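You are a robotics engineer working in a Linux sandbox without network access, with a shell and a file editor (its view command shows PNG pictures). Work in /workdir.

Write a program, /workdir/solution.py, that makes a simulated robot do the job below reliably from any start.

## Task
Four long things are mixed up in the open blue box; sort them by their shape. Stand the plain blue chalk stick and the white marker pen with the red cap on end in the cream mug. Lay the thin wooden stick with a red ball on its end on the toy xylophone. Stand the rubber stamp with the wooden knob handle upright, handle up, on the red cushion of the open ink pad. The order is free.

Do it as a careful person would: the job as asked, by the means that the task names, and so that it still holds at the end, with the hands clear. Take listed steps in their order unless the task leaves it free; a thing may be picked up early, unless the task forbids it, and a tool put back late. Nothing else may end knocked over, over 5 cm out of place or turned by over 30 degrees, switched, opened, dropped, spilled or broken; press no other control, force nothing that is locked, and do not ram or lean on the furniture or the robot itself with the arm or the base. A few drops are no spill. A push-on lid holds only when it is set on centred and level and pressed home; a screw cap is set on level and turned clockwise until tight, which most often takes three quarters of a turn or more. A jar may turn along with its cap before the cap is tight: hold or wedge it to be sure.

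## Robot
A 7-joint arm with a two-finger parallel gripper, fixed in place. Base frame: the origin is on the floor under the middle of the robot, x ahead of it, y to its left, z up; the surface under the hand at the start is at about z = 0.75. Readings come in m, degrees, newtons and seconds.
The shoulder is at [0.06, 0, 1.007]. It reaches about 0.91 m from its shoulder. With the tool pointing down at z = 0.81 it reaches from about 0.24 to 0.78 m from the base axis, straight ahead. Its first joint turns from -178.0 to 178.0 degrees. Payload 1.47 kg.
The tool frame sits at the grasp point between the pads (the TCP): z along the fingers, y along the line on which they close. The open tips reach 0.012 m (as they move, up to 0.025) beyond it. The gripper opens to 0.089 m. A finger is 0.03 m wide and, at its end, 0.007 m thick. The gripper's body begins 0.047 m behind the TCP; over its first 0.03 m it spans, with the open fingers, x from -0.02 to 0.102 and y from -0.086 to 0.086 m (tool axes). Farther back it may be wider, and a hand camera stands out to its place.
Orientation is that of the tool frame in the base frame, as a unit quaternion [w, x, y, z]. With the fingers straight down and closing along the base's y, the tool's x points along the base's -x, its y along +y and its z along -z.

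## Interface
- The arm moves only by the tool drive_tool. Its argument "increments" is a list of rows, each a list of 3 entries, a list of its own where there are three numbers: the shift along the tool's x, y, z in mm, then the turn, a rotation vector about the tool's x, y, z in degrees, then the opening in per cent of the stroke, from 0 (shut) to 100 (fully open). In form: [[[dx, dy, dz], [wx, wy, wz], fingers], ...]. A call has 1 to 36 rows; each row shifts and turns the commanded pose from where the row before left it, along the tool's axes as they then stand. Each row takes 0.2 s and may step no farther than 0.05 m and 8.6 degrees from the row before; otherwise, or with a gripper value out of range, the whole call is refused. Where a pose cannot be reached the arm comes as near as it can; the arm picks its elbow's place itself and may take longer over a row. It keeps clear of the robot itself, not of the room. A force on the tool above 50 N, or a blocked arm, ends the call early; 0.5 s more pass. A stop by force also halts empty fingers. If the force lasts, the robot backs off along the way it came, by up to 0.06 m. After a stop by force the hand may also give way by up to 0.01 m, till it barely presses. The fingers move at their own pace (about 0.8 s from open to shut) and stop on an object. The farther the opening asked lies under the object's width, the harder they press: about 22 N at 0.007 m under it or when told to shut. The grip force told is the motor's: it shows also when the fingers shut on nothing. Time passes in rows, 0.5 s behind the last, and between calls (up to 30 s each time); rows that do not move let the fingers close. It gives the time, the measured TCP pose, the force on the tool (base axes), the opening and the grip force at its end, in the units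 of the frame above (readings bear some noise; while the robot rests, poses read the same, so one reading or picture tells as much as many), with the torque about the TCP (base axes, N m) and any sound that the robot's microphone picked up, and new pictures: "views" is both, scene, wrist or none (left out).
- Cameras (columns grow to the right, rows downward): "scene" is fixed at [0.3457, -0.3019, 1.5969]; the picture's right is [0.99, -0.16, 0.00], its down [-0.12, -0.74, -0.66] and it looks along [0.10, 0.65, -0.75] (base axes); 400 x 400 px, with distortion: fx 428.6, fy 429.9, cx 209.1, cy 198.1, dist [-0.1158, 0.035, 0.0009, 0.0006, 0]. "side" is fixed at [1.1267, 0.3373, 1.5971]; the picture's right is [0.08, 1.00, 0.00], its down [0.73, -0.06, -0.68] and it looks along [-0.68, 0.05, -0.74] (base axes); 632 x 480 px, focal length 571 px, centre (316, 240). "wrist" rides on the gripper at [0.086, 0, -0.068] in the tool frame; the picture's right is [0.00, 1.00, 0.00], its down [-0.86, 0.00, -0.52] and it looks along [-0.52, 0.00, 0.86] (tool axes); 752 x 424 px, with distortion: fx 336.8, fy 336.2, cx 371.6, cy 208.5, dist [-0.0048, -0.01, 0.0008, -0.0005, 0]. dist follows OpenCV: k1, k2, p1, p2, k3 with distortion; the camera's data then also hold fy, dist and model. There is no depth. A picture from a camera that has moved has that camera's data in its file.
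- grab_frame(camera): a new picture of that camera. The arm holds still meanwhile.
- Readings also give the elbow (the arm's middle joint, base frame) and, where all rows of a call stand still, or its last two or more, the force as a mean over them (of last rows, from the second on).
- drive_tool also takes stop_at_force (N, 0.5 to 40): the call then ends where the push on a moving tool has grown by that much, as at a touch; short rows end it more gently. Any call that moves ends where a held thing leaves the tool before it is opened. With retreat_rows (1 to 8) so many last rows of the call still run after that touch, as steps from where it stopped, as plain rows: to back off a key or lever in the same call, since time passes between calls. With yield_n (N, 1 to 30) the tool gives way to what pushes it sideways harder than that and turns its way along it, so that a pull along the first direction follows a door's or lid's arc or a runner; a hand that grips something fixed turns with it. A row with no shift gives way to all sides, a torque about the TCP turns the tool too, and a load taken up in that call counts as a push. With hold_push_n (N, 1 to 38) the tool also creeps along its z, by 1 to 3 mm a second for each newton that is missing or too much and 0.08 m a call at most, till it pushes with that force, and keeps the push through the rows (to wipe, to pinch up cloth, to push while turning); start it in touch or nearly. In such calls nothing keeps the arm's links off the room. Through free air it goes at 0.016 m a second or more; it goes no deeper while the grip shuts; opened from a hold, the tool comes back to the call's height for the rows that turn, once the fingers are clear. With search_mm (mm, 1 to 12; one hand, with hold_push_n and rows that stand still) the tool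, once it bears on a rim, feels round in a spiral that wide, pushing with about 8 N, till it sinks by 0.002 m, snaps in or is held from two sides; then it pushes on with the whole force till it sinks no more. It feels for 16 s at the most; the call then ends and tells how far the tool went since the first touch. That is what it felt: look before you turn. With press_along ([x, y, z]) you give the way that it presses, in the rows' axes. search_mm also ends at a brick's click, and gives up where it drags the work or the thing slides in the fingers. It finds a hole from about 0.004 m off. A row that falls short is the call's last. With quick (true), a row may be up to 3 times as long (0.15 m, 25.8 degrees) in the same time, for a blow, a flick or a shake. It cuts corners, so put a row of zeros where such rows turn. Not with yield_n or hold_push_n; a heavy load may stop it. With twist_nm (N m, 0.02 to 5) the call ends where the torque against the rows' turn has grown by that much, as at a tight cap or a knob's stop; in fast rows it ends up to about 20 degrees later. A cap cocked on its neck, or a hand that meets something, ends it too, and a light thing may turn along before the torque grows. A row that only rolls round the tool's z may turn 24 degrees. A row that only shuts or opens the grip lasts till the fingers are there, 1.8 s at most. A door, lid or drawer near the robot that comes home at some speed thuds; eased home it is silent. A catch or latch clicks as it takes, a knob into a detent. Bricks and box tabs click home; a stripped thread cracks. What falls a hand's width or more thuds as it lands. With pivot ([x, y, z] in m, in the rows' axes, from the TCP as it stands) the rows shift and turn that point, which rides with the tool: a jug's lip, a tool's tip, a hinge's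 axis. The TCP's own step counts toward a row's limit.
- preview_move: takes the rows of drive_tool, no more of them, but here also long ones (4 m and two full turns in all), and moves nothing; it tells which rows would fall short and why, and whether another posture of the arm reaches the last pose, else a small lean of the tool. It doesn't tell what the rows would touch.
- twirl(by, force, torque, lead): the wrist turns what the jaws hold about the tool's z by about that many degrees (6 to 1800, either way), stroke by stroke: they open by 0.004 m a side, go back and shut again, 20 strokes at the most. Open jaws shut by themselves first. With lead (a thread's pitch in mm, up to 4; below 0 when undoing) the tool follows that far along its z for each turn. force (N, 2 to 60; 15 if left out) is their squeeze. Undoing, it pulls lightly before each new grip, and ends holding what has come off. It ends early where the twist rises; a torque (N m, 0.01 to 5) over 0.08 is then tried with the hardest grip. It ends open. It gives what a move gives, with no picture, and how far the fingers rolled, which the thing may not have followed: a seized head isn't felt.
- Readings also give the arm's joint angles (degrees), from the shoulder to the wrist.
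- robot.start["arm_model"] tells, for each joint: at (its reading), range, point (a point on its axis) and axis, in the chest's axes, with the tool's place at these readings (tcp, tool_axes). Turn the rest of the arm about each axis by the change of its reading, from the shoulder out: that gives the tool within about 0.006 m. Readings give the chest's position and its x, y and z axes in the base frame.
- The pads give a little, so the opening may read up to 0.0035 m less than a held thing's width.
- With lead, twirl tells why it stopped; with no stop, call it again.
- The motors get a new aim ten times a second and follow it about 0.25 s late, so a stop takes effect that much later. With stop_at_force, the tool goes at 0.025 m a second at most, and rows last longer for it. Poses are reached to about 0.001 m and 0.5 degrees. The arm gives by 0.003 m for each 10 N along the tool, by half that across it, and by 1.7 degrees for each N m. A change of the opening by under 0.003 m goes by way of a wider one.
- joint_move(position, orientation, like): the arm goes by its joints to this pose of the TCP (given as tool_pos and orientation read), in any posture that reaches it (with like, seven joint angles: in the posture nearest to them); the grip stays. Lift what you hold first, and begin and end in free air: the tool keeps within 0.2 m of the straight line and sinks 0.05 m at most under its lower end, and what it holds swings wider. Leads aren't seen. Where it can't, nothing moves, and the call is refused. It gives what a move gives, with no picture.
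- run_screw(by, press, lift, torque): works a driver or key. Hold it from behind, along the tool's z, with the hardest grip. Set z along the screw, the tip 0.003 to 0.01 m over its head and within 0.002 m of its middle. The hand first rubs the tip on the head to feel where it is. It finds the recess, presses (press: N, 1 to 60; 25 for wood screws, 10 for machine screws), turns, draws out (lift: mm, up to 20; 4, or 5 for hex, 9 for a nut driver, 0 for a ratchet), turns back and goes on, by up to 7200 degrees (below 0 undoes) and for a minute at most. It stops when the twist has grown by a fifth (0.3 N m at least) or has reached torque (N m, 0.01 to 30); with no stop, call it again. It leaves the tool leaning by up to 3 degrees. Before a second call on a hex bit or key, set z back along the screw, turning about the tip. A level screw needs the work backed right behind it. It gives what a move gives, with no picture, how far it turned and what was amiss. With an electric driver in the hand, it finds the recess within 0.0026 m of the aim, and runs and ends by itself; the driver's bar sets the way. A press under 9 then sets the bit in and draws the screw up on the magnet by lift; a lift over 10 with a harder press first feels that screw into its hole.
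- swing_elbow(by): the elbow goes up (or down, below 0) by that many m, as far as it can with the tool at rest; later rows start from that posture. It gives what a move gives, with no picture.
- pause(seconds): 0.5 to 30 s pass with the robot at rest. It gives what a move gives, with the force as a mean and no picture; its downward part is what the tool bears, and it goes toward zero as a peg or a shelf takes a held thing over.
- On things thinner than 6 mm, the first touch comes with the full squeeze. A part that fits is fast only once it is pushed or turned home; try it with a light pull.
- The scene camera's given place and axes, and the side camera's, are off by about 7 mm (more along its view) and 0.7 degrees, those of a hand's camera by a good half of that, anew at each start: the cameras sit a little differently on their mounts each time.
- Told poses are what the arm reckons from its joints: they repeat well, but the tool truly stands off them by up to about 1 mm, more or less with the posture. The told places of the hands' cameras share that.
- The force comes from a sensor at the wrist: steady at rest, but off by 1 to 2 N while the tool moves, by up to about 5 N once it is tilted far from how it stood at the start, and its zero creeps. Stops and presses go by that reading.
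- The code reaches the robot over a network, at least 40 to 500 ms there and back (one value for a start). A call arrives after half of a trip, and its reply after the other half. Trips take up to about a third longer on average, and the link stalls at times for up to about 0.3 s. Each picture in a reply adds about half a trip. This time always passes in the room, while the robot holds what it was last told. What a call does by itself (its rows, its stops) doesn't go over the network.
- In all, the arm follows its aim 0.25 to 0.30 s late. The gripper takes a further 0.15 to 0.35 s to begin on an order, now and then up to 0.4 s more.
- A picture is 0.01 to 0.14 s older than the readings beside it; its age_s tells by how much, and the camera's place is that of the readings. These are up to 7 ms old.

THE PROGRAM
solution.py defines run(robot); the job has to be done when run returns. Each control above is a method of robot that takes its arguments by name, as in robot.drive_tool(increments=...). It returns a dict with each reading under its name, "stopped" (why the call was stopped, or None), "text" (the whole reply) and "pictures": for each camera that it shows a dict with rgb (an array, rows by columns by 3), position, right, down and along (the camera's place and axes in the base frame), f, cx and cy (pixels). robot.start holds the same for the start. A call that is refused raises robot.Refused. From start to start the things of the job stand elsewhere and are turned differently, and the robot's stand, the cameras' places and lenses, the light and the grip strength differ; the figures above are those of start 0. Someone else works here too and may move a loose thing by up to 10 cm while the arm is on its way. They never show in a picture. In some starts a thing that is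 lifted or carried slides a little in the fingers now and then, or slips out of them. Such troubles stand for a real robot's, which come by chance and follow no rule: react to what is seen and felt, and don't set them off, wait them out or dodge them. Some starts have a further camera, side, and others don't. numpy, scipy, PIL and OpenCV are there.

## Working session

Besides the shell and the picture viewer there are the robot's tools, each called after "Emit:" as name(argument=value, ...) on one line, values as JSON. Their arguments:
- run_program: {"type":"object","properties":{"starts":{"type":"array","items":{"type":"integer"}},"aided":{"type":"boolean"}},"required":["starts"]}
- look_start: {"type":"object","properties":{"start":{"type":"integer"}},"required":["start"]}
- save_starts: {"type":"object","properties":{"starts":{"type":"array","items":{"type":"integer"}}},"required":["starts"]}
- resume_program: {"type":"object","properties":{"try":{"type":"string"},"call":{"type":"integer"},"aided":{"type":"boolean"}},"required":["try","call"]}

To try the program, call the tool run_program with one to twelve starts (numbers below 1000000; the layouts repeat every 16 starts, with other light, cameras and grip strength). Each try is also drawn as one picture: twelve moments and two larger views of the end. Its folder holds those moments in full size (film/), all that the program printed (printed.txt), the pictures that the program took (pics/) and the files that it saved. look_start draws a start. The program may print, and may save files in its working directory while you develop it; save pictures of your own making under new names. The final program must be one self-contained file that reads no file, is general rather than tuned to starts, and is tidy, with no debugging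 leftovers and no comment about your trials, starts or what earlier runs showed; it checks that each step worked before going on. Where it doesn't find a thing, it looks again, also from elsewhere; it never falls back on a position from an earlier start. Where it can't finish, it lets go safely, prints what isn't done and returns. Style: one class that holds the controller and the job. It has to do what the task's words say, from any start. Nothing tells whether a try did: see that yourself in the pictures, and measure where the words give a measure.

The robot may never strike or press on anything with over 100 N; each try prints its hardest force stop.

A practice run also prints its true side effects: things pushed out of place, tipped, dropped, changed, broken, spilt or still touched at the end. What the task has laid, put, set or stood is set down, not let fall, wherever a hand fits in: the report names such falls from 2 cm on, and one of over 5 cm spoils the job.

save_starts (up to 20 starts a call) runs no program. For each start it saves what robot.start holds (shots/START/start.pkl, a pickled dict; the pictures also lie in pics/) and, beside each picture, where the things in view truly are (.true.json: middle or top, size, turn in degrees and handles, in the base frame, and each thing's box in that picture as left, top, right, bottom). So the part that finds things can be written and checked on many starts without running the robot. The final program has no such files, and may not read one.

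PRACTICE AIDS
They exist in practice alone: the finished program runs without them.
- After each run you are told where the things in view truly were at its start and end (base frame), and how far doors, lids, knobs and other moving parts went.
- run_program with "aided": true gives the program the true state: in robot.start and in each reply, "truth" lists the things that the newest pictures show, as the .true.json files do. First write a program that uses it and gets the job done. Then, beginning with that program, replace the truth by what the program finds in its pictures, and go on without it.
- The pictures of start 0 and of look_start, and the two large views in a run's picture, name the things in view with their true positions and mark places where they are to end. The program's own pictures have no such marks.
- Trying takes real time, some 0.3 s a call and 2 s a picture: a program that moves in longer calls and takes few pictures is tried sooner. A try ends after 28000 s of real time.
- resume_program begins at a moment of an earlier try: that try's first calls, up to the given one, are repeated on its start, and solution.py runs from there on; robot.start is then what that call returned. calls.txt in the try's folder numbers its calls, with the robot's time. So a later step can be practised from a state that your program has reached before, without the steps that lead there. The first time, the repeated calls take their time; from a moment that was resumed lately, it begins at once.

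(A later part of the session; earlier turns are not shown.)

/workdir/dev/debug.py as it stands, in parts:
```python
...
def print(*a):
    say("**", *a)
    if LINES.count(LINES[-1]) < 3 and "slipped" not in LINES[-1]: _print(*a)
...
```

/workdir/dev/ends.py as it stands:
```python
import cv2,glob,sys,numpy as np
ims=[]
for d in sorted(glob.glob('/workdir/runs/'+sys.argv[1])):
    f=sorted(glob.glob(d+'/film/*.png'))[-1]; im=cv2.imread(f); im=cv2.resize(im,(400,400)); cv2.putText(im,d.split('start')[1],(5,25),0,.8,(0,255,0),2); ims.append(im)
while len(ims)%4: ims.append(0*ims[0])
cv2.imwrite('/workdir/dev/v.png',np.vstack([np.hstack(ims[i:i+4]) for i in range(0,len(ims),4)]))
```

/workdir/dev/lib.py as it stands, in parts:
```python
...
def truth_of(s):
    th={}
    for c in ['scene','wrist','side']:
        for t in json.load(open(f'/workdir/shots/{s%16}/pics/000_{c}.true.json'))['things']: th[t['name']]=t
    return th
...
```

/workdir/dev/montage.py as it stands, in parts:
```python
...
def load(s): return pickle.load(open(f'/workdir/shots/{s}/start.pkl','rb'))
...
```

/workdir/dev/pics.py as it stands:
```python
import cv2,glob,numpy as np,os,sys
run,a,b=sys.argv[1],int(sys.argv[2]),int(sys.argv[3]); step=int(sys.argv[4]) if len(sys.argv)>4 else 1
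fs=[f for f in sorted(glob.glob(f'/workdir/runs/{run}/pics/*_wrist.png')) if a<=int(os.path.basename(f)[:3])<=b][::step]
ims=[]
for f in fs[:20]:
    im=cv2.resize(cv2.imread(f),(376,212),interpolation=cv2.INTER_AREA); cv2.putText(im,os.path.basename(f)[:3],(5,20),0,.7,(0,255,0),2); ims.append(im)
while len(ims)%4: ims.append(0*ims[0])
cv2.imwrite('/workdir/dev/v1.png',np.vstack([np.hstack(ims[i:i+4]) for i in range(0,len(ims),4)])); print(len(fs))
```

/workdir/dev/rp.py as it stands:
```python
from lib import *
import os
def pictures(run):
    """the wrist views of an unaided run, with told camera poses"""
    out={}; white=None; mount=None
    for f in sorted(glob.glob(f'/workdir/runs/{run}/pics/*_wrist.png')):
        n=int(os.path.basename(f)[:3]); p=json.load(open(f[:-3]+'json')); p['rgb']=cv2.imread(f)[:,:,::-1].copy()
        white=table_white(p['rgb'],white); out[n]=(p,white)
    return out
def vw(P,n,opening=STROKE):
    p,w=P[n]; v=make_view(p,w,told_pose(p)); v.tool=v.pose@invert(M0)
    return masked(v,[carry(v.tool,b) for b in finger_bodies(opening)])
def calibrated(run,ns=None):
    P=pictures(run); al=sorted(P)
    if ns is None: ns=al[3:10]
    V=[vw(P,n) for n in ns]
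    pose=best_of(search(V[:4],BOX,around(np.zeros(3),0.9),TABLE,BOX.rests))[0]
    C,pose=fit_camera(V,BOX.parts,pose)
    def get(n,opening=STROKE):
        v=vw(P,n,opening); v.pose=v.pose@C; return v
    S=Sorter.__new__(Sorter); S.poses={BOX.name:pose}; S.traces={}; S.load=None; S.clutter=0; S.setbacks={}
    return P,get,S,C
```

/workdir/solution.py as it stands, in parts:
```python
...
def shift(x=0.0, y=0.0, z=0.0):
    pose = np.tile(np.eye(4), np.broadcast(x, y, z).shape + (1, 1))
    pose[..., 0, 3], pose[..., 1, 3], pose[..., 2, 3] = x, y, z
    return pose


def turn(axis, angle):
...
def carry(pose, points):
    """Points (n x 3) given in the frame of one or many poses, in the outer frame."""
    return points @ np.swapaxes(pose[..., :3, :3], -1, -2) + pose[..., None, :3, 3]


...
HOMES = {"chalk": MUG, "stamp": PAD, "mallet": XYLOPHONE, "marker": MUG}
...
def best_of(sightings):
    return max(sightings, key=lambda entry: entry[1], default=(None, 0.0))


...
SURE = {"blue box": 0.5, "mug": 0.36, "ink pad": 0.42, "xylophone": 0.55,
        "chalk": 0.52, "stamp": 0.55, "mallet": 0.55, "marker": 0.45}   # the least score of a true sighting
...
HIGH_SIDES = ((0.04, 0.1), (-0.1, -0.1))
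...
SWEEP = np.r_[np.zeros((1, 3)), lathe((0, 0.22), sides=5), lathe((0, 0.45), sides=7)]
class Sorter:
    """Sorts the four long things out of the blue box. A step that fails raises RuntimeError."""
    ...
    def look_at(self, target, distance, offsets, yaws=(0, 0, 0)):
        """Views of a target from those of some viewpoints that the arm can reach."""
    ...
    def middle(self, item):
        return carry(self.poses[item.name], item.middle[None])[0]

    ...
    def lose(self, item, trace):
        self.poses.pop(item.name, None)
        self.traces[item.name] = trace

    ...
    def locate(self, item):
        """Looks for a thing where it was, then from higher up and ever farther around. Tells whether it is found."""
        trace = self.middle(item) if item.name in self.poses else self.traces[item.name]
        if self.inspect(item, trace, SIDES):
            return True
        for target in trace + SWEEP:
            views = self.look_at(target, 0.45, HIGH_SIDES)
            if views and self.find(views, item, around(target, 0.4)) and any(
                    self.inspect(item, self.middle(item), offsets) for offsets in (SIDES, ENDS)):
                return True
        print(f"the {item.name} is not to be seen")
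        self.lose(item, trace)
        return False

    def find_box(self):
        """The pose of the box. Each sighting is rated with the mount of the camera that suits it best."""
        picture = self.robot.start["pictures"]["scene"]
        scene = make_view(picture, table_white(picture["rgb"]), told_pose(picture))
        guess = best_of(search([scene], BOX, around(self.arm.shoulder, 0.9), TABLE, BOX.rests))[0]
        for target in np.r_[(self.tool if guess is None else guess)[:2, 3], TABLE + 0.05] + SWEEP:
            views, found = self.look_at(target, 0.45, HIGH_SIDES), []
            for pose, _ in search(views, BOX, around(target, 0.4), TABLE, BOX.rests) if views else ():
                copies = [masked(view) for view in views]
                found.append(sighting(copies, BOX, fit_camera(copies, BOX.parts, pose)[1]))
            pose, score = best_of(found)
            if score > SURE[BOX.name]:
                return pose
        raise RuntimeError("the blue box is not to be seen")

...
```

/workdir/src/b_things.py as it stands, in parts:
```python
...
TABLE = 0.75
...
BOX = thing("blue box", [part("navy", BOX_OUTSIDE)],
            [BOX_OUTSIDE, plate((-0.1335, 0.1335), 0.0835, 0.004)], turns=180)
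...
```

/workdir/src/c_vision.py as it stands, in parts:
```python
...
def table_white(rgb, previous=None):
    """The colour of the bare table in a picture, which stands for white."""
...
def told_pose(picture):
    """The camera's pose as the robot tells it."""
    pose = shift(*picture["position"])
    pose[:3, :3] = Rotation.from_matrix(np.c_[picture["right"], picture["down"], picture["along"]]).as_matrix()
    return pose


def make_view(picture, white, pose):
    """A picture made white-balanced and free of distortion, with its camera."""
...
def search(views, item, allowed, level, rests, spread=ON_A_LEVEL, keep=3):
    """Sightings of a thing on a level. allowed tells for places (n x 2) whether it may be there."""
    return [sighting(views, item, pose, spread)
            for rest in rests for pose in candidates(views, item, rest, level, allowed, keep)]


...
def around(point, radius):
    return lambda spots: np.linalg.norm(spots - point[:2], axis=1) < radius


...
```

Emit:
run_program(starts=[400,401,402,403,405,406,407,409,410,412,413,415])

```text
start 400: the program ran to its end; ended at 738 s after 325 calls; force stops 0; side effects: none; picture: runs/033_start400/film.png
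truly, at the start (base frame, m): chalk stick middle [0.485, 0.275, 0.802], turned -90.0 degrees; mug top [0.271, 0.18, 0.757], turned -74.0 degrees; rubber stamp middle [0.42, 0.265, 0.793], turned -90.0 degrees; ink pad top [0.34, 0.74, 0.764], turned -135.0 degrees; marker pen middle [0.45, 0.35, 0.763], turned 0.0 degrees; xylophone mallet middle [0.45, 0.422, 0.765], turned -32.0 degrees; toy xylophone middle [0.653, 0.26, 0.771], turned -105.0 degrees; mug middle [0.276, 0.163, 0.797], turned -74.0 degrees
truly, at the end (base frame, m): chalk stick middle [0.275, 0.176, 0.805], turned -46.0 degrees; mug top [0.271, 0.18, 0.757], turned -74.0 degrees; rubber stamp middle [0.338, 0.74, 0.803], turned -134.0 degrees; ink pad top [0.34, 0.74, 0.764], turned -135.0 degrees; marker pen middle [0.257, 0.197, 0.824], turned 146.0 degrees; xylophone mallet middle [0.644, 0.259, 0.797], turned -13.0 degrees; toy xylophone middle [0.653, 0.26, 0.771], turned -105.0 degrees; mug middle [0.276, 0.163, 0.797], turned -74.0 degrees; gift box middle [0.45, 0.351, 0.798], turned -90.0 degrees; song book middle [0.611, 0.07, 0.756], turned -102.0 degrees; nail polish bottle cap middle [0.581, -0.167, 0.795], turned -90.0 degrees; rice cake bag middle [0.386, -0.239, 0.764], turned -167.0 degrees
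truly, parts that move: rear wheels turns from 0 (shut) to 360 (open) degrees: -0 at the start, -0 to -0 on the way, -0 at the end; front wheels turns from 0 (shut) to 360 (open) degrees: -0 at the start, -0 to -0 on the way, -0 at the end
setback: the mallet has slipped out
setback: the mallet has slipped out
setback: the fingers have missed the marker
all four things are in their places

start 401: the program ran to its end; ended at 525 s after 201 calls; force stops 0; side effects: none; picture: runs/033_start401/film.png
truly, at the start (base frame, m): chalk stick middle [0.535, 0.225, 0.802], turned -90.0 degrees; rubber stamp middle [0.47, 0.215, 0.793], turned -90.0 degrees; ink pad top [0.371, 0.696, 0.764], turned -81.0 degrees; marker pen middle [0.5, 0.3, 0.763], turned 0.0 degrees; xylophone mallet middle [0.5, 0.372, 0.765], turned -32.0 degrees; toy xylophone middle [0.74, 0.318, 0.771], turned 84.0 degrees; nail polish bottle cap middle [0.631, -0.217, 0.795], turned -90.0 degrees; nail polish bottle cap middle [0.601, -0.268, 0.795], turned -90.0 degrees; nail polish bottle cap middle [0.625, -0.247, 0.795], turned -90.0 degrees; nail polish bottle cap middle [0.577, -0.289, 0.795], turned -90.0 degrees; nail polish bottle cap middle [0.673, -0.205, 0.795], turned -90.0 degrees; nail polish bottle cap middle [0.658, -0.232, 0.795], turned -90.0 degrees; rice cake bag middle [0.436, -0.289, 0.764], turned -167.0 degrees; nail polish bottle middle [0.631, -0.217, 0.786], turned -90.0 degrees; nail polish bottle middle [0.601, -0.268, 0.786], turned -90.0 degrees; nail polish bottle middle [0.625, -0.247, 0.786], turned -90.0 degrees
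truly, at the end (base frame, m): chalk stick middle [0.311, 0.225, 0.805], turned -63.0 degrees; rubber stamp middle [0.372, 0.695, 0.803], turned 99.0 degrees; ink pad top [0.371, 0.696, 0.764], turned -81.0 degrees; marker pen middle [0.323, 0.205, 0.824], turned 134.0 degrees; xylophone mallet middle [0.745, 0.317, 0.802], turned 175.0 degrees; toy xylophone middle [0.74, 0.318, 0.771], turned 84.0 degrees; mug middle [0.327, 0.209, 0.797], turned -40.0 degrees; gift box middle [0.5, 0.3, 0.798], turned -90.0 degrees; song book middle [0.661, 0.02, 0.756], turned -102.0 degrees
truly, parts that move: rear wheels turns from 0 (shut) to 360 (open) degrees: -0 at the start, -0 to -0 on the way, -0 at the end; front wheels turns from 0 (shut) to 360 (open) degrees: -0 at the start, -0 to -0 on the way, -0 at the end
all four things are in their places

start 402: the program ran to its end; ended at 593 s after 293 calls; force stops 0; side effects: none; picture: runs/033_start402/film.png
truly, at the start (base frame, m): chalk stick middle [0.485, 0.175, 0.802], turned -90.0 degrees; rubber stamp middle [0.42, 0.165, 0.793], turned -90.0 degrees; ink pad top [0.347, 0.535, 0.764], turned -148.0 degrees; marker pen middle [0.45, 0.25, 0.763], turned 0.0 degrees; xylophone mallet middle [0.45, 0.322, 0.765], turned -32.0 degrees; toy xylophone middle [0.681, 0.202, 0.771], turned 94.0 degrees; mug middle [0.45, -0.108, 0.797], turned -78.0 degrees; gift box middle [0.45, 0.25, 0.798], turned -90.0 degrees; song book middle [0.611, -0.03, 0.756], turned -102.0 degrees; nail polish bottle cap middle [0.581, -0.267, 0.795], turned -90.0 degrees; nail polish bottle cap middle [0.623, -0.255, 0.795], turned -90.0 degrees; nail polish bottle cap middle [0.575, -0.297, 0.795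], turned -90.0 degrees; nail polish bottle middle [0.581, -0.267, 0.786], turned -90.0 degrees; nail polish bottle cap middle [0.608, -0.282, 0.795], turned -90.0 degrees; nail polish bottle cap middle [0.551, -0.318, 0.795], turned -90.0 degrees
truly, at the end (base frame, m): chalk stick middle [0.449, -0.084, 0.805], turned -104.0 degrees; rubber stamp middle [0.346, 0.534, 0.803], turned -148.0 degrees; ink pad top [0.347, 0.535, 0.764], turned -148.0 degrees; marker pen middle [0.442, -0.113, 0.824], turned -85.0 degrees; xylophone mallet middle [0.687, 0.205, 0.798], turned 1.0 degrees; toy xylophone middle [0.681, 0.202, 0.771], turned 94.0 degrees; mug middle [0.45, -0.108, 0.797], turned -78.0 degrees; nail polish bottle cap middle [0.527, -0.339, 0.795], turned -90.0 degrees; rice cake bag middle [0.386, -0.339, 0.764], turned -167.0 degrees; nail polish bottle cap middle [0.551, -0.318, 0.795], turned -90.0 degrees; nail polish bottle cap middle [0.581, -0.267, 0.795], turned -90.0 degrees; nail polish bottle cap middle [0.575, -0.297, 0.795], turned -90.0 degrees; rice cake bag middle [0.452, -0.39, 0.791], turned 179.0 degrees; nail polish bottle middle [0.527, -0.339, 0.786], turned -90.0 degrees; nail polish bottle middle [0.551, -0.318, 0.786], turned -90.0 degrees; nail polish bottle cap middle [0.608, -0.282, 0.795], turned -90.0 degrees
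truly, parts that move: rear wheels turns from 0 (shut) to 360 (open) degrees: -0 at the start, -0 to -0 on the way, -0 at the end; front wheels turns from 0 (shut) to 360 (open) degrees: -0 at the start, -0 to -0 on the way, -0 at the end
setback: the mallet has slipped out
setback: the marker has moved
setback: the marker has slipped out
all four things are in their places

start 403: the program ran to its end; ended at 530 s after 248 calls; force stops 0; side effects: none; picture: runs/033_start403/film.png
truly, at the start (base frame, m): chalk stick middle [0.537, -0.219, 0.802], turned -135.0 degrees; mug top [0.318, -0.099, 0.757], turned -56.0 degrees; rubber stamp middle [0.484, -0.18, 0.793], turned -135.0 degrees; ink pad top [0.825, 0.325, 0.764], turned -175.0 degrees; marker pen middle [0.566, -0.141, 0.763], turned -45.0 degrees; xylophone mallet middle [0.617, -0.091, 0.765], turned -77.0 degrees; toy xylophone middle [0.683, -0.287, 0.771], turned 115.0 degrees; song book middle [0.482, -0.453, 0.756], turned -147.0 degrees; nail polish bottle cap middle [0.293, -0.6, 0.795], turned -135.0 degrees; nail polish bottle cap middle [0.331, -0.621, 0.795], turned -135.0 degrees; mug middle [0.328, -0.114, 0.797], turned -56.0 degrees; nail polish bottle cap middle [0.301, -0.629, 0.795], turned -135.0 degrees; nail polish bottle cap middle [0.267, -0.617, 0.795], turned -135.0 degrees; nail polish bottle middle [0.293, -0.6, 0.786], turned -135.0 degrees; nail polish bottle cap middle [0.236, -0.614, 0.795], turned -135.0 degrees; nail polish bottle middle [0.331, -0.621, 0.786], turned -135.0 degrees
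truly, at the end (base frame, m): chalk stick middle [0.319, -0.092, 0.805], turned -119.0 degrees; rubber stamp middle [0.826, 0.322, 0.803], turned 19.0 degrees; ink pad top [0.825, 0.326, 0.764], turned -175.0 degrees; marker pen middle [0.309, -0.119, 0.824], turned 88.0 degrees; xylophone mallet middle [0.688, -0.283, 0.801], turned 24.0 degrees; toy xylophone middle [0.683, -0.287, 0.771], turned 115.0 degrees; mug middle [0.328, -0.114, 0.797], turned -56.0 degrees; gift box middle [0.566, -0.141, 0.798], turned -135.0 degrees; song book middle [0.482, -0.453, 0.756], turned -147.0 degrees; rice cake bag middle [0.104, -0.512, 0.764], turned 148.0 degrees
truly, parts that move: rear wheels turns from 0 (shut) to 360 (open) degrees: -0 at the start, -0 to -0 on the way, -0 at the end; front wheels turns from 0 (shut) to 360 (open) degrees: -0 at the start, -0 to -0 on the way, -0 at the end; kitchen scale tare button slides from 0 (shut) to 2 (open) mm: -0 at the start, -0 to -0 on the way, -0 at the end
setback: the marker has slipped out
all four things are in their places

start 405: the program ran to its end; ended at 614 s after 269 calls; force stops 0; side effects: none; picture: runs/033_start405/film.png
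truly, at the start (base frame, m): chalk stick middle [0.485, 0.175, 0.802], turned -90.0 degrees; mug top [0.389, -0.079, 0.757], turned -104.0 degrees; rubber stamp middle [0.42, 0.165, 0.793], turned -90.0 degrees; ink pad top [0.365, 0.662, 0.764], turned -166.0 degrees; marker pen middle [0.45, 0.25, 0.763], turned 0.0 degrees; xylophone mallet middle [0.45, 0.322, 0.765], turned -32.0 degrees; toy xylophone middle [0.708, 0.191, 0.771], turned 87.0 degrees; mug middle [0.385, -0.096, 0.797], turned -104.0 degrees; song book middle [0.611, -0.03, 0.756], turned -102.0 degrees; nail polish bottle cap middle [0.581, -0.267, 0.795], turned -90.0 degrees; nail polish bottle cap middle [0.575, -0.297, 0.795], turned -90.0 degrees; nail polish bottle cap middle [0.623, -0.255, 0.795], turned -90.0 degrees
truly, at the end (base frame, m): chalk stick middle [0.394, -0.076, 0.805], turned -135.0 degrees; mug top [0.389, -0.079, 0.757], turned -104.0 degrees; rubber stamp middle [0.364, 0.66, 0.803], turned 11.0 degrees; ink pad top [0.365, 0.662, 0.764], turned -166.0 degrees; marker pen middle [0.377, -0.092, 0.824], turned -168.0 degrees; xylophone mallet middle [0.713, 0.191, 0.802], turned 177.0 degrees; toy xylophone middle [0.708, 0.191, 0.771], turned 87.0 degrees; mug middle [0.385, -0.096, 0.797], turned -104.0 degrees; rice cake bag middle [0.386, -0.339, 0.764], turned -167.0 degrees; nail polish bottle cap middle [0.527, -0.339, 0.795], turned -90.0 degrees; nail polish bottle cap middle [0.551, -0.318, 0.795], turned -90.0 degrees; nail polish bottle cap middle [0.581, -0.267, 0.795], turned -90.0 degrees; rice cake bag middle [0.452, -0.39, 0.791], turned 179.0 degrees; nail polish bottle cap middle [0.575, -0.297, 0.795], turned -90.0 degrees; nail polish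 bottle middle [0.527, -0.339, 0.786], turned -90.0 degrees; nail polish bottle middle [0.551, -0.318, 0.786], turned -90.0 degrees
truly, parts that move: rear wheels turns from 0 (shut) to 360 (open) degrees: -0 at the start, -0 to -0 on the way, -0 at the end; front wheels turns from 0 (shut) to 360 (open) degrees: -0 at the start, -0 to -0 on the way, -0 at the end; kitchen scale tare button slides from 0 (shut) to 2 (open) mm: -0 at the start, -0 to -0 on the way, -0 at the end
setback: the marker has moved
all four things are in their places

start 406: the program ran to its end; ended at 434 s after 282 calls; force stops 0; side effects: none; picture: runs/033_start406/film.png
truly, at the start (base frame, m): chalk stick middle [0.485, -0.475, 0.802], turned -90.0 degrees; mug top [0.345, -0.607, 0.757], turned -75.0 degrees; rubber stamp middle [0.42, -0.485, 0.793], turned -90.0 degrees; ink pad top [0.375, 0.127, 0.764], turned -144.0 degrees; marker pen middle [0.45, -0.4, 0.763], turned 0.0 degrees; xylophone mallet middle [0.45, -0.328, 0.765], turned -32.0 degrees; toy xylophone middle [0.701, -0.372, 0.771], turned 175.0 degrees; gift box middle [0.45, -0.4, 0.798], turned -90.0 degrees; mug middle [0.35, -0.624, 0.797], turned -75.0 degrees
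truly, at the end (base frame, m): chalk stick middle [0.485, -0.475, 0.802], turned -90.0 degrees; mug top [0.345, -0.607, 0.757], turned -75.0 degrees; rubber stamp middle [0.42, -0.485, 0.793], turned -90.0 degrees; ink pad top [0.375, 0.127, 0.764], turned -144.0 degrees; marker pen middle [0.45, -0.4, 0.763], turned 0.0 degrees; xylophone mallet middle [0.45, -0.328, 0.765], turned -32.0 degrees; toy xylophone middle [0.701, -0.372, 0.771], turned 175.0 degrees; packing card middle [0.52, 0.24, 0.75], turned -90.0 degrees; ink pad middle [0.396, 0.098, 0.758], turned -144.0 degrees; gift box lid middle [0.599, -0.08, 0.839], turned -88.0 degrees; kitchen scale tare button middle [0.734, 0.165, 0.769], slid to -0.0 (shut 0.0, open 0.002); gift box middle [0.599, -0.08, 0.798], turned -88.0 degrees
truly, parts that move: kitchen scale tare button slides from 0 (shut) to 2 (open) mm: -0 at the start, -0 to -0 on the way, -0 at the end
setback: the blue box is not to be seen
setback: the blue box is not to be seen
setback: the blue box is not to be seen
setback: the blue box is not to be seen
setback: the blue box is not to be seen
not done: chalk, stamp, mallet, marker

start 407: the program ran to its end; ended at 474 s after 209 calls; force stops 0; side effects: none; picture: runs/033_start407/film.png
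truly, at the start (base frame, m): chalk stick middle [0.535, 0.225, 0.802], turned -90.0 degrees; mug top [0.296, -0.047, 0.757], turned -37.0 degrees; rubber stamp middle [0.47, 0.215, 0.793], turned -90.0 degrees; ink pad top [0.332, 0.387, 0.764], turned 10.0 degrees; marker pen middle [0.5, 0.3, 0.763], turned 0.0 degrees; xylophone mallet middle [0.5, 0.372, 0.765], turned -32.0 degrees; toy xylophone middle [0.734, 0.332, 0.771], turned 174.0 degrees; mug middle [0.31, -0.058, 0.797], turned -37.0 degrees; gift box middle [0.5, 0.3, 0.798], turned -90.0 degrees; ink pad middle [0.326, 0.423, 0.758], turned 10.0 degrees; song book middle [0.661, 0.02, 0.756], turned -102.0 degrees
truly, at the end (base frame, m): chalk stick middle [0.294, -0.054, 0.805], turned -93.0 degrees; mug top [0.296, -0.047, 0.757], turned -37.0 degrees; rubber stamp middle [0.331, 0.387, 0.803], turned -171.0 degrees; ink pad top [0.332, 0.387, 0.764], turned 10.0 degrees; marker pen middle [0.302, -0.027, 0.824], turned -139.0 degrees; xylophone mallet middle [0.726, 0.337, 0.799], turned 84.0 degrees; toy xylophone middle [0.734, 0.332, 0.771], turned 174.0 degrees; mug middle [0.31, -0.058, 0.797], turned -37.0 degrees; rice cake bag middle [0.436, -0.289, 0.764], turned -167.0 degrees; rice cake bag middle [0.502, -0.34, 0.791], turned 179.0 degrees; rice cake bag middle [0.38, -0.439, 0.783], turned -134.0 degrees; nail polish bottle cap middle [0.577, -0.289, 0.795], turned -90.0 degrees; nail polish bottle cap middle [0.601, -0.268, 0.795], turned -90.0 degrees; nail polish bottle middle [0.577, -0.289, 0.786], turned -90.0 degrees; nail polish bottle cap middle [0.631, -0.217, 0.795], turned -90.0 degrees; nail polish bottle cap middle [0.625, -0.247, 0.795], turned -90.0 degrees
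truly, parts that move: rear wheels turns from 0 (shut) to 360 (open) degrees: -0 at the start, -0 to -0 on the way, -0 at the end; front wheels turns from 0 (shut) to 360 (open) degrees: -0 at the start, -0 to -0 on the way, -0 at the end
all four things are in their places

start 409: the program ran to its end; ended at 492 s after 197 calls; force stops 0; side effects: none; picture: runs/033_start409/film.png
truly, at the start (base frame, m): chalk stick middle [0.535, 0.225, 0.802], turned -90.0 degrees; mug top [0.404, 0.056, 0.757], turned -83.0 degrees; rubber stamp middle [0.47, 0.215, 0.793], turned -90.0 degrees; ink pad top [0.415, 0.627, 0.764], turned -108.0 degrees; marker pen middle [0.5, 0.3, 0.763], turned 0.0 degrees; xylophone mallet middle [0.5, 0.372, 0.765], turned -32.0 degrees; toy xylophone middle [0.748, 0.261, 0.771], turned -111.0 degrees; gift box middle [0.5, 0.3, 0.798], turned -90.0 degrees; mug middle [0.406, 0.038, 0.797], turned -83.0 degrees
truly, at the end (base frame, m): chalk stick middle [0.408, 0.052, 0.805], turned -51.0 degrees; mug top [0.404, 0.056, 0.757], turned -83.0 degrees; rubber stamp middle [0.413, 0.627, 0.803], turned 73.0 degrees; ink pad top [0.415, 0.627, 0.764], turned -108.0 degrees; marker pen middle [0.393, 0.071, 0.824], turned -66.0 degrees; xylophone mallet middle [0.739, 0.263, 0.802], turned 158.0 degrees; toy xylophone middle [0.748, 0.261, 0.771], turned -111.0 degrees; mug middle [0.406, 0.038, 0.797], turned -83.0 degrees; song book middle [0.661, 0.02, 0.756], turned -102.0 degrees; nail polish bottle cap middle [0.631, -0.217, 0.795], turned -90.0 degrees; rice cake bag middle [0.436, -0.289, 0.764], turned -167.0 degrees; nail polish bottle cap middle [0.601, -0.268, 0.795], turned -90.0 degrees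; nail polish bottle cap middle [0.625, -0.247, 0.795], turned -90.0 degrees; nail polish bottle cap middle [0.577, -0.289, 0.795], turned -90.0 degrees; nail polish bottle middle [0.631, -0.217, 0.786], turned -90.0 degrees; nail polish bottle cap middle [0.673, -0.205, 0.795], turned -90.0 degrees
truly, parts that move: rear wheels turns from 0 (shut) to 360 (open) degrees: -0 at the start, -0 to -0 on the way, -0 at the end; front wheels turns from 0 (shut) to 360 (open) degrees: -0 at the start, -0 to -0 on the way, -0 at the end
all four things are in their places

start 410: the program ran to its end; ended at 550 s after 239 calls; force stops 0; side effects: none; picture: runs/033_start410/film.png
truly, at the start (base frame, m): chalk stick middle [0.485, 0.225, 0.802], turned -90.0 degrees; mug top [0.291, 0.088, 0.757], turned 165.0 degrees; rubber stamp middle [0.42, 0.215, 0.793], turned -90.0 degrees; ink pad top [0.397, 0.734, 0.764], turned 41.0 degrees; marker pen middle [0.45, 0.3, 0.763], turned 0.0 degrees; xylophone mallet middle [0.45, 0.372, 0.765], turned -32.0 degrees; toy xylophone middle [0.697, 0.229, 0.771], turned 127.0 degrees; mug middle [0.274, 0.093, 0.797], turned 165.0 degrees; gift box middle [0.45, 0.3, 0.798], turned -90.0 degrees
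truly, at the end (base frame, m): chalk stick middle [0.288, 0.095, 0.805], turned -79.0 degrees; rubber stamp middle [0.399, 0.73, 0.803], turned 55.0 degrees; ink pad top [0.397, 0.734, 0.764], turned 41.0 degrees; marker pen middle [0.292, 0.07, 0.824], turned 104.0 degrees; xylophone mallet middle [0.701, 0.234, 0.802], turned 35.0 degrees; toy xylophone middle [0.697, 0.229, 0.771], turned 127.0 degrees; mug middle [0.274, 0.093, 0.797], turned 165.0 degrees; rice cake bag middle [0.386, -0.289, 0.764], turned -167.0 degrees; nail polish bottle cap middle [0.581, -0.217, 0.795], turned -90.0 degrees; song book middle [0.611, 0.02, 0.756], turned -102.0 degrees; rice cake bag middle [0.452, -0.34, 0.791], turned 179.0 degrees; nail polish bottle middle [0.581, -0.217, 0.786], turned -90.0 degrees; nail polish bottle cap middle [0.623, -0.205, 0.795], turned -90.0 degrees; gift box middle [0.45, 0.3, 0.798], turned -90.0 degrees; nail polish bottle middle [0.623, -0.205, 0.786], turned -90.0 degrees
truly, parts that move: rear wheels turns from 0 (shut) to 360 (open) degrees: -0 at the start, -0 to -0 on the way, -0 at the end; front wheels turns from 0 (shut) to 360 (open) degrees: -0 at the start, -0 to -0 on the way, -0 at the end; kitchen scale tare button slides from 0 (shut) to 2 (open) mm: -0 at the start, -0 to -0 on the way, -0 at the end
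setback: the marker has moved
all four things are in their places

start 412: the program ran to its end; ended at 591 s after 239 calls; force stops 0; side effects: none; picture: runs/033_start412/film.png
truly, at the start (base frame, m): chalk stick middle [0.485, 0.225, 0.802], turned -90.0 degrees; mug top [0.329, 0.083, 0.757], turned -158.0 degrees; rubber stamp middle [0.42, 0.215, 0.793], turned -90.0 degrees; ink pad top [0.272, 0.532, 0.764], turned -105.0 degrees; marker pen middle [0.45, 0.3, 0.763], turned 0.0 degrees; xylophone mallet middle [0.45, 0.372, 0.765], turned -32.0 degrees; toy xylophone middle [0.719, 0.264, 0.771], turned -92.0 degrees; ink pad middle [0.307, 0.522, 0.758], turned -105.0 degrees; gift box middle [0.45, 0.3, 0.798], turned -90.0 degrees; mug middle [0.312, 0.076, 0.797], turned -158.0 degrees
truly, at the end (base frame, m): chalk stick middle [0.333, 0.076, 0.805], turned -62.0 degrees; mug top [0.33, 0.081, 0.757], turned -157.0 degrees; rubber stamp middle [0.271, 0.531, 0.803], turned -107.0 degrees; ink pad top [0.272, 0.532, 0.764], turned -105.0 degrees; marker pen middle [0.316, 0.099, 0.824], turned -83.0 degrees; xylophone mallet middle [0.712, 0.266, 0.798], turned -5.0 degrees; toy xylophone middle [0.719, 0.264, 0.771], turned -92.0 degrees; mug middle [0.313, 0.074, 0.797], turned -157.0 degrees; song book middle [0.611, 0.02, 0.756], turned -102.0 degrees; gift box middle [0.45, 0.3, 0.798], turned -90.0 degrees; rice cake bag middle [0.386, -0.289, 0.764], turned -167.0 degrees; nail polish bottle cap middle [0.581, -0.217, 0.795], turned -90.0 degrees; nail polish bottle cap middle [0.575, -0.247, 0.795], turned -90.0 degrees; nail polish bottle cap middle [0.551, -0.268, 0.795], turned -90.0 degrees; nail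 polish bottle cap middle [0.527, -0.289, 0.795], turned -90.0 degrees; nail polish bottle middle [0.581, -0.217, 0.786], turned -90.0 degrees
truly, parts that move: rear wheels turns from 0 (shut) to 360 (open) degrees: -0 at the start, -0 to -0 on the way, -0 at the end; front wheels turns from 0 (shut) to 360 (open) degrees: -0 at the start, -0 to -0 on the way, -0 at the end
setback: the chalk has slipped out
setback: the mallet has slipped out
all four things are in their places

start 413: the program ran to its end; ended at 509 s after 217 calls; force stops 0; side effects: none; picture: runs/033_start413/film.png
truly, at the start (base frame, m): chalk stick middle [0.485, 0.175, 0.802], turned -90.0 degrees; rubber stamp middle [0.42, 0.165, 0.793], turned -90.0 degrees; ink pad top [0.291, 0.584, 0.764], turned -45.0 degrees; marker pen middle [0.45, 0.25, 0.763], turned 0.0 degrees; xylophone mallet middle [0.45, 0.322, 0.765], turned -32.0 degrees; toy xylophone middle [0.702, 0.295, 0.771], turned 146.0 degrees; gift box middle [0.45, 0.25, 0.798], turned -90.0 degrees; gift box lid middle [0.599, 0.57, 0.839], turned -88.0 degrees; mug middle [0.35, -0.023, 0.797], turned -16.0 degrees; gift box middle [0.599, 0.57, 0.798], turned -88.0 degrees; song book middle [0.611, -0.03, 0.756], turned -102.0 degrees
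truly, at the end (base frame, m): chalk stick middle [0.333, -0.012, 0.805], turned -109.0 degrees; rubber stamp middle [0.291, 0.583, 0.803], turned -46.0 degrees; ink pad top [0.291, 0.584, 0.764], turned -45.0 degrees; marker pen middle [0.327, -0.034, 0.824], turned 128.0 degrees; xylophone mallet middle [0.705, 0.298, 0.802], turned -124.0 degrees; toy xylophone middle [0.702, 0.295, 0.771], turned 146.0 degrees; mug middle [0.35, -0.023, 0.797], turned -16.0 degrees; rice cake bag middle [0.386, -0.339, 0.764], turned -167.0 degrees; rice cake bag middle [0.452, -0.39, 0.791], turned 179.0 degrees; nail polish bottle middle [0.581, -0.267, 0.786], turned -90.0 degrees; song book middle [0.611, -0.03, 0.756], turned -102.0 degrees
truly, parts that move: rear wheels turns from 0 (shut) to 360 (open) degrees: -0 at the start, -0 to -0 on the way, -0 at the end; front wheels turns from 0 (shut) to 360 (open) degrees: -0 at the start, -0 to -0 on the way, -0 at the end
setback: the mallet has slipped out
all four things are in their places

start 415: the program ran to its end; ended at 459 s after 206 calls; force stops 0; side effects: none; picture: runs/033_start415/film.png
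truly, at the start (base frame, m): chalk stick middle [0.485, 0.225, 0.802], turned -90.0 degrees; mug top [0.252, 0.006, 0.757], turned 55.0 degrees; rubber stamp middle [0.42, 0.215, 0.793], turned -90.0 degrees; ink pad top [0.324, 0.665, 0.764], turned -41.0 degrees; marker pen middle [0.45, 0.3, 0.763], turned 0.0 degrees; xylophone mallet middle [0.45, 0.372, 0.765], turned -32.0 degrees; toy xylophone middle [0.703, 0.371, 0.771], turned -100.0 degrees; song book middle [0.611, 0.02, 0.756], turned -102.0 degrees; nail polish bottle cap middle [0.581, -0.217, 0.795], turned -90.0 degrees; nail polish bottle cap middle [0.623, -0.205, 0.795], turned -90.0 degrees; nail polish bottle cap middle [0.608, -0.232, 0.795], turned -90.0 degrees; nail polish bottle cap middle [0.575, -0.247, 0.795], turned -90.0 degrees; nail polish bottle middle [0.581, -0.217, 0.786], turned -90.0 degrees; nail polish bottle cap middle [0.551, -0.268, 0.795], turned -90.0 degrees; nail polish bottle middle [0.623, -0.205, 0.786], turned -90.0 degrees; nail polish bottle middle [0.608, -0.232, 0.786], turned -90.0 degrees
truly, at the end (base frame, m): chalk stick middle [0.255, 0.001, 0.805], turned -78.0 degrees; mug top [0.252, 0.006, 0.757], turned 55.0 degrees; rubber stamp middle [0.324, 0.663, 0.803], turned 138.0 degrees; ink pad top [0.324, 0.664, 0.764], turned -41.0 degrees; marker pen middle [0.246, 0.026, 0.824], turned -118.0 degrees; xylophone mallet middle [0.695, 0.372, 0.802], turned 170.0 degrees; toy xylophone middle [0.703, 0.371, 0.771], turned -100.0 degrees; mug middle [0.262, 0.021, 0.797], turned 55.0 degrees; rice cake bag middle [0.386, -0.289, 0.764], turned -167.0 degrees; rice cake bag middle [0.452, -0.34, 0.791], turned 179.0 degrees; nail polish bottle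 cap middle [0.527, -0.289, 0.795], turned -90.0 degrees; nail polish bottle cap middle [0.551, -0.268, 0.795], turned -90.0 degrees; nail polish bottle cap middle [0.581, -0.217, 0.795], turned -90.0 degrees; nail polish bottle cap middle [0.575, -0.247, 0.795], turned -90.0 degrees; nail polish bottle middle [0.527, -0.289, 0.786], turned -90.0 degrees; nail polish bottle middle [0.551, -0.268, 0.786], turned -90.0 degrees
truly, parts that move: rear wheels turns from 0 (shut) to 360 (open) degrees: -0 at the start, -0 to -0 on the way, -0 at the end; front wheels turns from 0 (shut) to 360 (open) degrees: -0 at the start, -0 to -0 on the way, -0 at the end
all four things are in their places
```

```bash
cd /workdir; python3 dev/pics.py 033_start406 0 50; python3 - <<'E'
import cv2,numpy as np,os
a=cv2.imread('/workdir/runs/033_start406/pics/000_scene.png'); b=cv2.imread('/workdir/dev/v1.png')
a=cv2.resize(a,(800,800)); cv2.imwrite('/workdir/dev/v.png',a)
print(os.listdir('/workdir/runs/033_start406/pics')[:0], [f for f in os.listdir('/workdir/runs/033_start406/pics') if f.startswith('000')])
E
```

```text
20
[] ['000_scene.png', '000_wrist.json', '000_scene.json', '000_wrist.png', '000_side.json', '000_side.png']
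```

View /workdir/dev/v1.png

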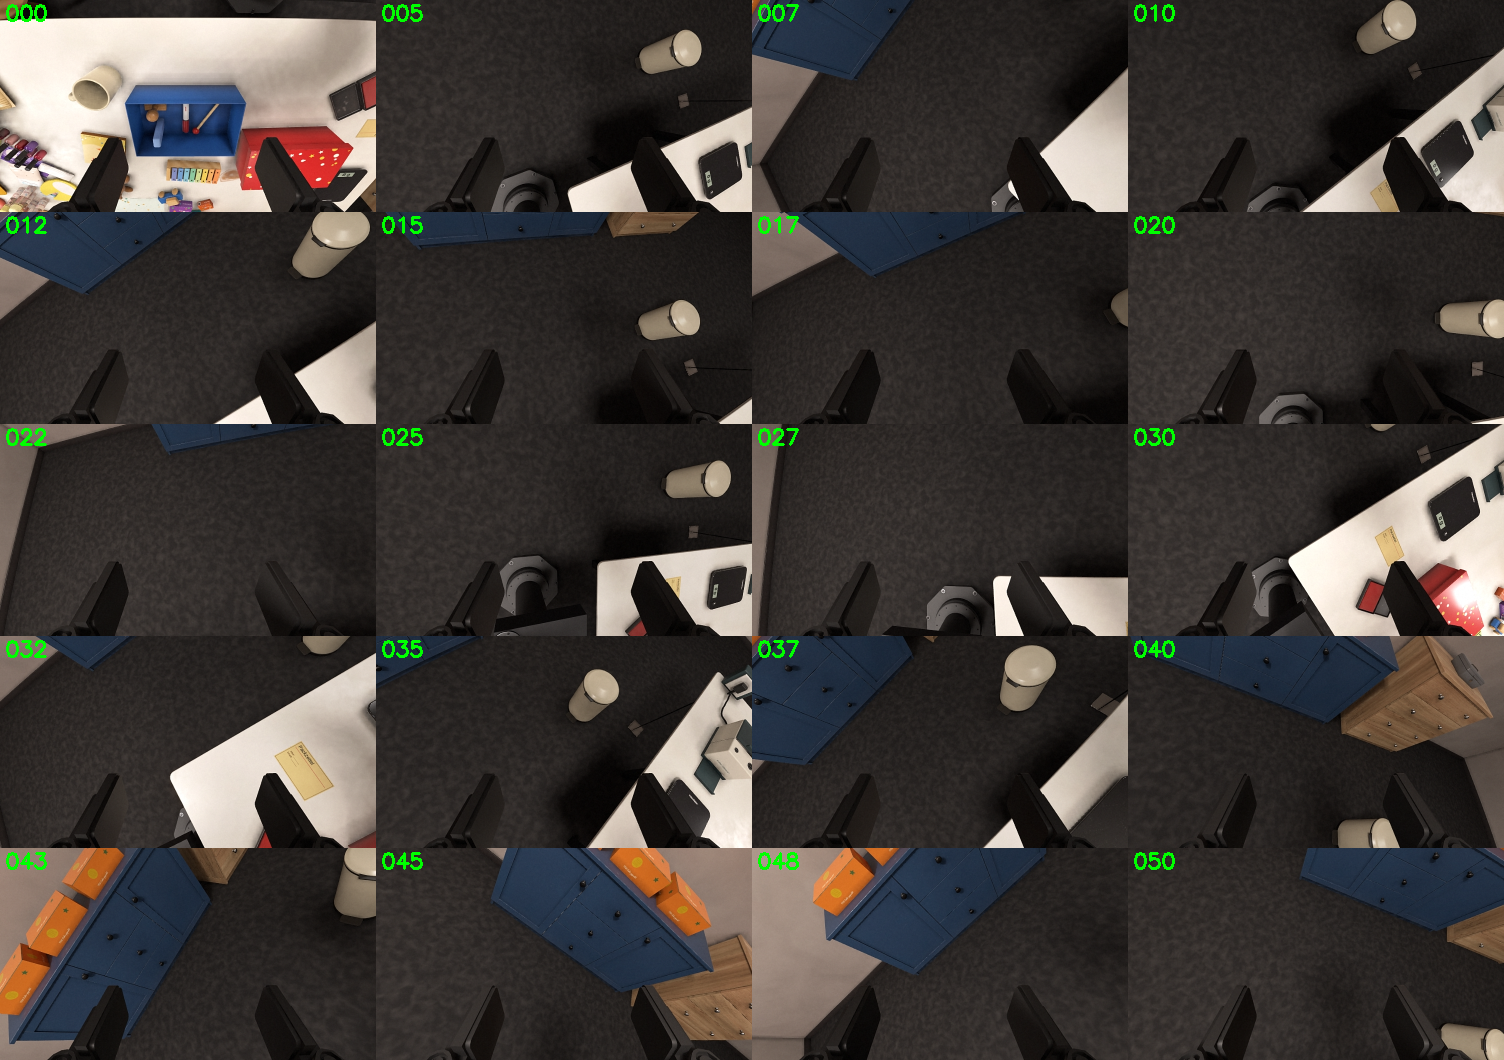

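View /workdir/dev/v.png

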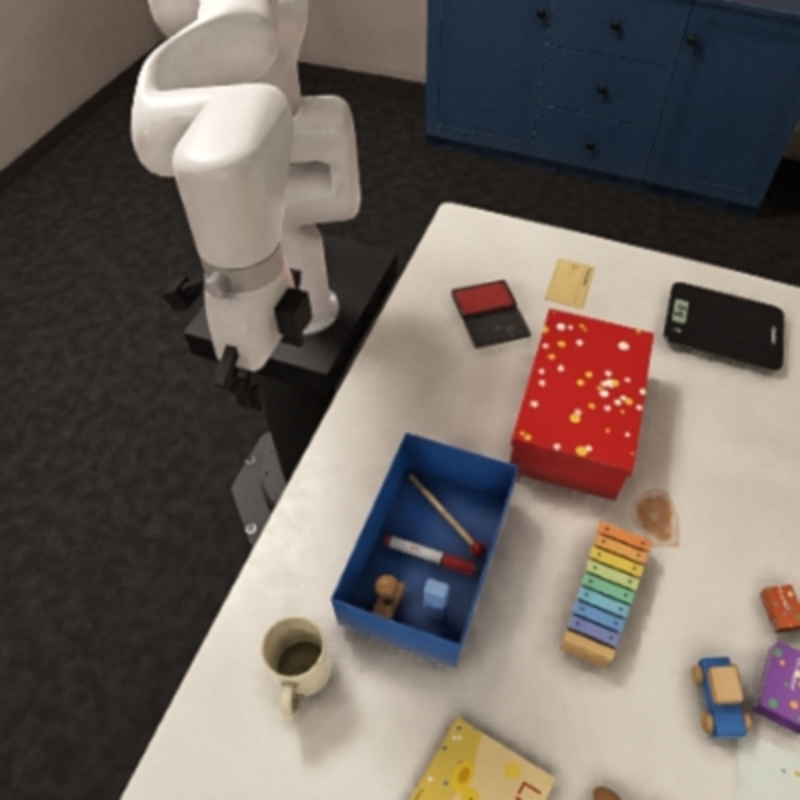

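```bash
cd /workdir/dev; cat > u6.py <<'E'
from rp import *
from multiprocessing import Pool
def load_pics(d):
    out={}
    for c in ('scene','wrist','side'):
        f=f'{d}/pics/000_{c}.png'
        if os.path.exists(f):
            p=json.load(open(f[:-3]+'json')); p['rgb']=cv2.imread(f)[:,:,::-1].copy(); out[c]=p
    return out
def job(d):
    s=int(d.split('start')[-1].split('/')[-1]); c=np.array(truth_of(s)['marker pen']['centre'][:2]); line=f'{s:4d}'
    for name,p in load_pics(d).items():
        v=make_view(p,table_white(p['rgb']),told_pose(p))
        f=sorted(search([v],BOX,around(np.array([.06,0,1]),0.9),TABLE,BOX.rests,keep=int(sys.argv[1])),key=lambda e:-e[1])
        good=[sc for q,sc in f if np.linalg.norm(q[:2,3]-c)<0.08]; bad=[sc for q,sc in f if np.linalg.norm(q[:2,3]-c)>0.25]
        g,b=max(good,default=0),max(bad,default=0)
        line+=f' | {name} {g:.2f} {b:.2f} {"!!" if b>=g else "  "}'
    return line
if __name__=='__main__':
    ds=[d for pat in sys.argv[2:] for d in sorted(glob.glob(pat))]
    with Pool(2) as p:
        for line in p.imap(job,ds): print(line)
E
time OMP_NUM_THREADS=1 python3 u6.py 3 '/workdir/runs/03[23]_*' '/workdir/runs/02[57]_*' '/workdir/shots/*' > u6.txt; wc -l u6.txt; grep '!!' u6.txt; echo; sort -k4 -n u6.txt | head -8
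```

```text
109 u6.txt
 406 | scene 0.00 0.45 !! | wrist 0.73 0.00    | side 0.80 0.00   
 102 | scene 0.81 0.00    | wrist 0.80 0.00    | side 0.00 0.59 !!
 214 | scene 0.90 0.00    | wrist 0.62 0.00    | side 0.00 0.54 !!
  21 | scene 0.83 0.00    | wrist 0.00 0.00 !! | side 0.88 0.00   
   3 | scene 0.86 0.00    | wrist 0.00 0.59 !! | side 0.85 0.00   
  38 | scene 0.91 0.00    | wrist 0.51 0.00    | side 0.00 0.45 !!
   6 | scene 0.84 0.00    | wrist 0.81 0.00    | side 0.00 0.47 !!
   9 | scene 0.79 0.00    | wrist 0.00 0.00 !! | side 0.84 0.00   

 406 | scene 0.00 0.45 !! | wrist 0.73 0.00    | side 0.80 0.00   
 412 | scene 0.40 0.00    | wrist 0.63 0.00    | side 0.76 0.00   
 315 | scene 0.42 0.00    | wrist 0.54 0.00    | side 0.90 0.00   
  37 | scene 0.44 0.00    | wrist 0.90 0.00    | side 0.67 0.00   
  40 | scene 0.59 0.00    | wrist 0.75 0.00    | side 0.96 0.00   
  39 | scene 0.64 0.00    | wrist 0.80 0.00    | side 0.86 0.40   
  35 | scene 0.67 0.00    | wrist 0.21 0.00    | side 0.79 0.00   
 105 | scene 0.68 0.00    | wrist 0.86 0.00    | side 0.91 0.00   
real	0m9.611s
user	0m17.234s
sys	0m0.648s
```

```bash
cd /workdir/dev; time OMP_NUM_THREADS=1 python3 u6.py 12 '/workdir/runs/03[23]_*' '/workdir/runs/02[57]_*' '/workdir/shots/*' > u6.txt; grep '!!' u6.txt; echo; sort -k4 -n u6.txt | head -6; echo; sort -k5 -n -r u6.txt | head -4;  grep -c side u6.txt
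```

```text
 406 | scene 0.00 0.47 !! | wrist 0.74 0.00    | side 0.80 0.04   

 406 | scene 0.00 0.47 !! | wrist 0.74 0.00    | side 0.80 0.04   
  40 | scene 0.61 0.00    | wrist 0.75 0.00    | side 0.96 0.00   
  39 | scene 0.64 0.00    | wrist 0.81 0.00    | side 0.86 0.40   
 400 | scene 0.69 0.00    | wrist 0.90 0.00    | side 0.96 0.00   
  35 | scene 0.70 0.00    | wrist 0.67 0.08    | side 0.80 0.00   
   1 | scene 0.71 0.00    | wrist 0.50 0.00    | side 0.85 0.00   

 406 | scene 0.00 0.47 !! | wrist 0.74 0.00    | side 0.80 0.04   
  59 | scene 0.74 0.06    | wrist 0.58 0.00    | side 0.88 0.00   
 407 | scene 0.81 0.05    | wrist 0.65 0.00    | side 0.78 0.00   
 312 | scene 0.81 0.05    | wrist 0.66 0.00    | side 0.79 0.00   
109
real	0m21.005s
user	0m40.435s
sys	0m0.760s
```

```bash
cd /workdir; cp solution.py dev/old/solution_v4.py; cat > dev/sub.py <<'E'
import glob
def sub(old,new):
    hits=[f for f in glob.glob('/workdir/src/*.py') if old in open(f).read()]
    assert len(hits)==1,(hits,old)
    s=open(hits[0]).read(); assert s.count(old)==1; open(hits[0],'w').write(s.replace(old,new))
E
cd dev; python3 - <<'E'
from sub import sub
sub('''    def find_box(self):
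        """The pose of the box. Each sighting is rated with the mount of the camera that suits it best."""
        picture = self.robot.start["pictures"]["scene"]
        scene = make_view(picture, table_white(picture["rgb"]), told_pose(picture))
        guess = best_of(search([scene], BOX, around(self.arm.shoulder, 0.9), TABLE, BOX.rests))[0]
        for target in np.r_[(self.tool if guess is None else guess)[:2, 3], TABLE + 0.05] + SWEEP:
            views, found = self.look_at(target, 0.45, HIGH_SIDES), []
''','''    def box_guesses(self):
        """Where to look for the box: where any camera seems to show it at the start, then all over the reach."""
        views = [make_view(picture, table_white(picture["rgb"]), told_pose(picture))
                 for picture in self.robot.start["pictures"].values()]
        places = [turn("z", angle) @ shift(0.55, 0, TABLE) for angle in (0, 30, -30, 60, -60, 90, -90)]
        seen = [best_of([entry for view in views
                         for entry in search([view], BOX, around(place[:3, 3], 0.3), TABLE, BOX.rests)])
                for place in places]
        likely = [pose for pose, score in sorted(seen, key=lambda entry: -entry[1]) if score > SURE[BOX.name]]
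        return [carry(pose, BOX.middle[None])[0] for pose in likely + places]

    def find_box(self):
        """The pose of the box. Each sighting is rated with the mount of the camera that suits it best."""
        for target in self.box_guesses():
            views, found = self.look_at(target, 0.45, HIGH_SIDES), []
''')
sub('''        self.lose(item, trace)
        return False
''','''        self.lose(item, trace if item.name in HOMES else self.box_at_first)
        return False
''')
E
cat > u7.py <<'E'
from u6 import *
def job2(d):
    s=int(d.split('start')[-1].split('/')[-1]); c=np.array(truth_of(s)['marker pen']['centre'][:2]); P=load_pics(d); line=f'{s:4d}'
    for names in (('scene','wrist','side'),('scene','wrist'),('scene',)):
        S=Sorter.__new__(Sorter); S.robot=SimpleNamespace(start={'pictures':{k:P[k] for k in names if k in P}}); t=time.time()
        g=S.box_guesses(); e=np.linalg.norm(g[0][:2]-c)
        line+=f' | n={len(g)-7} err {1e3*e:3.0f}mm {time.time()-t:.1f}s {"!!" if e>0.06 else "  "}'
    return line
ds=[d for pat in sys.argv[1:] for d in sorted(glob.glob(pat))]
with Pool(2) as p:
    for line in p.imap(job2,ds): print(line)
E
time OMP_NUM_THREADS=1 python3 u7.py '/workdir/runs/03[23]_*' '/workdir/runs/02[57]_*' '/workdir/shots/*' > u7.txt; wc -l u7.txt; grep '!!' u7.txt; echo; grep -E '^ (406|412|315)' u7.txt; cd ..; python3 dev/ends.py '033_*'
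```

```text
109 u7.txt

 315 | n=3 err   6mm 0.3s    | n=3 err  27mm 0.2s    | n=2 err  27mm 0.1s   
 406 | n=3 err  14mm 0.3s    | n=3 err  14mm 0.2s    | n=3 err  14mm 0.1s   
 412 | n=4 err  31mm 0.3s    | n=4 err  31mm 0.2s    | n=2 err  31mm 0.1s   
real	0m33.359s
user	1m5.039s
sys	0m0.478s
```

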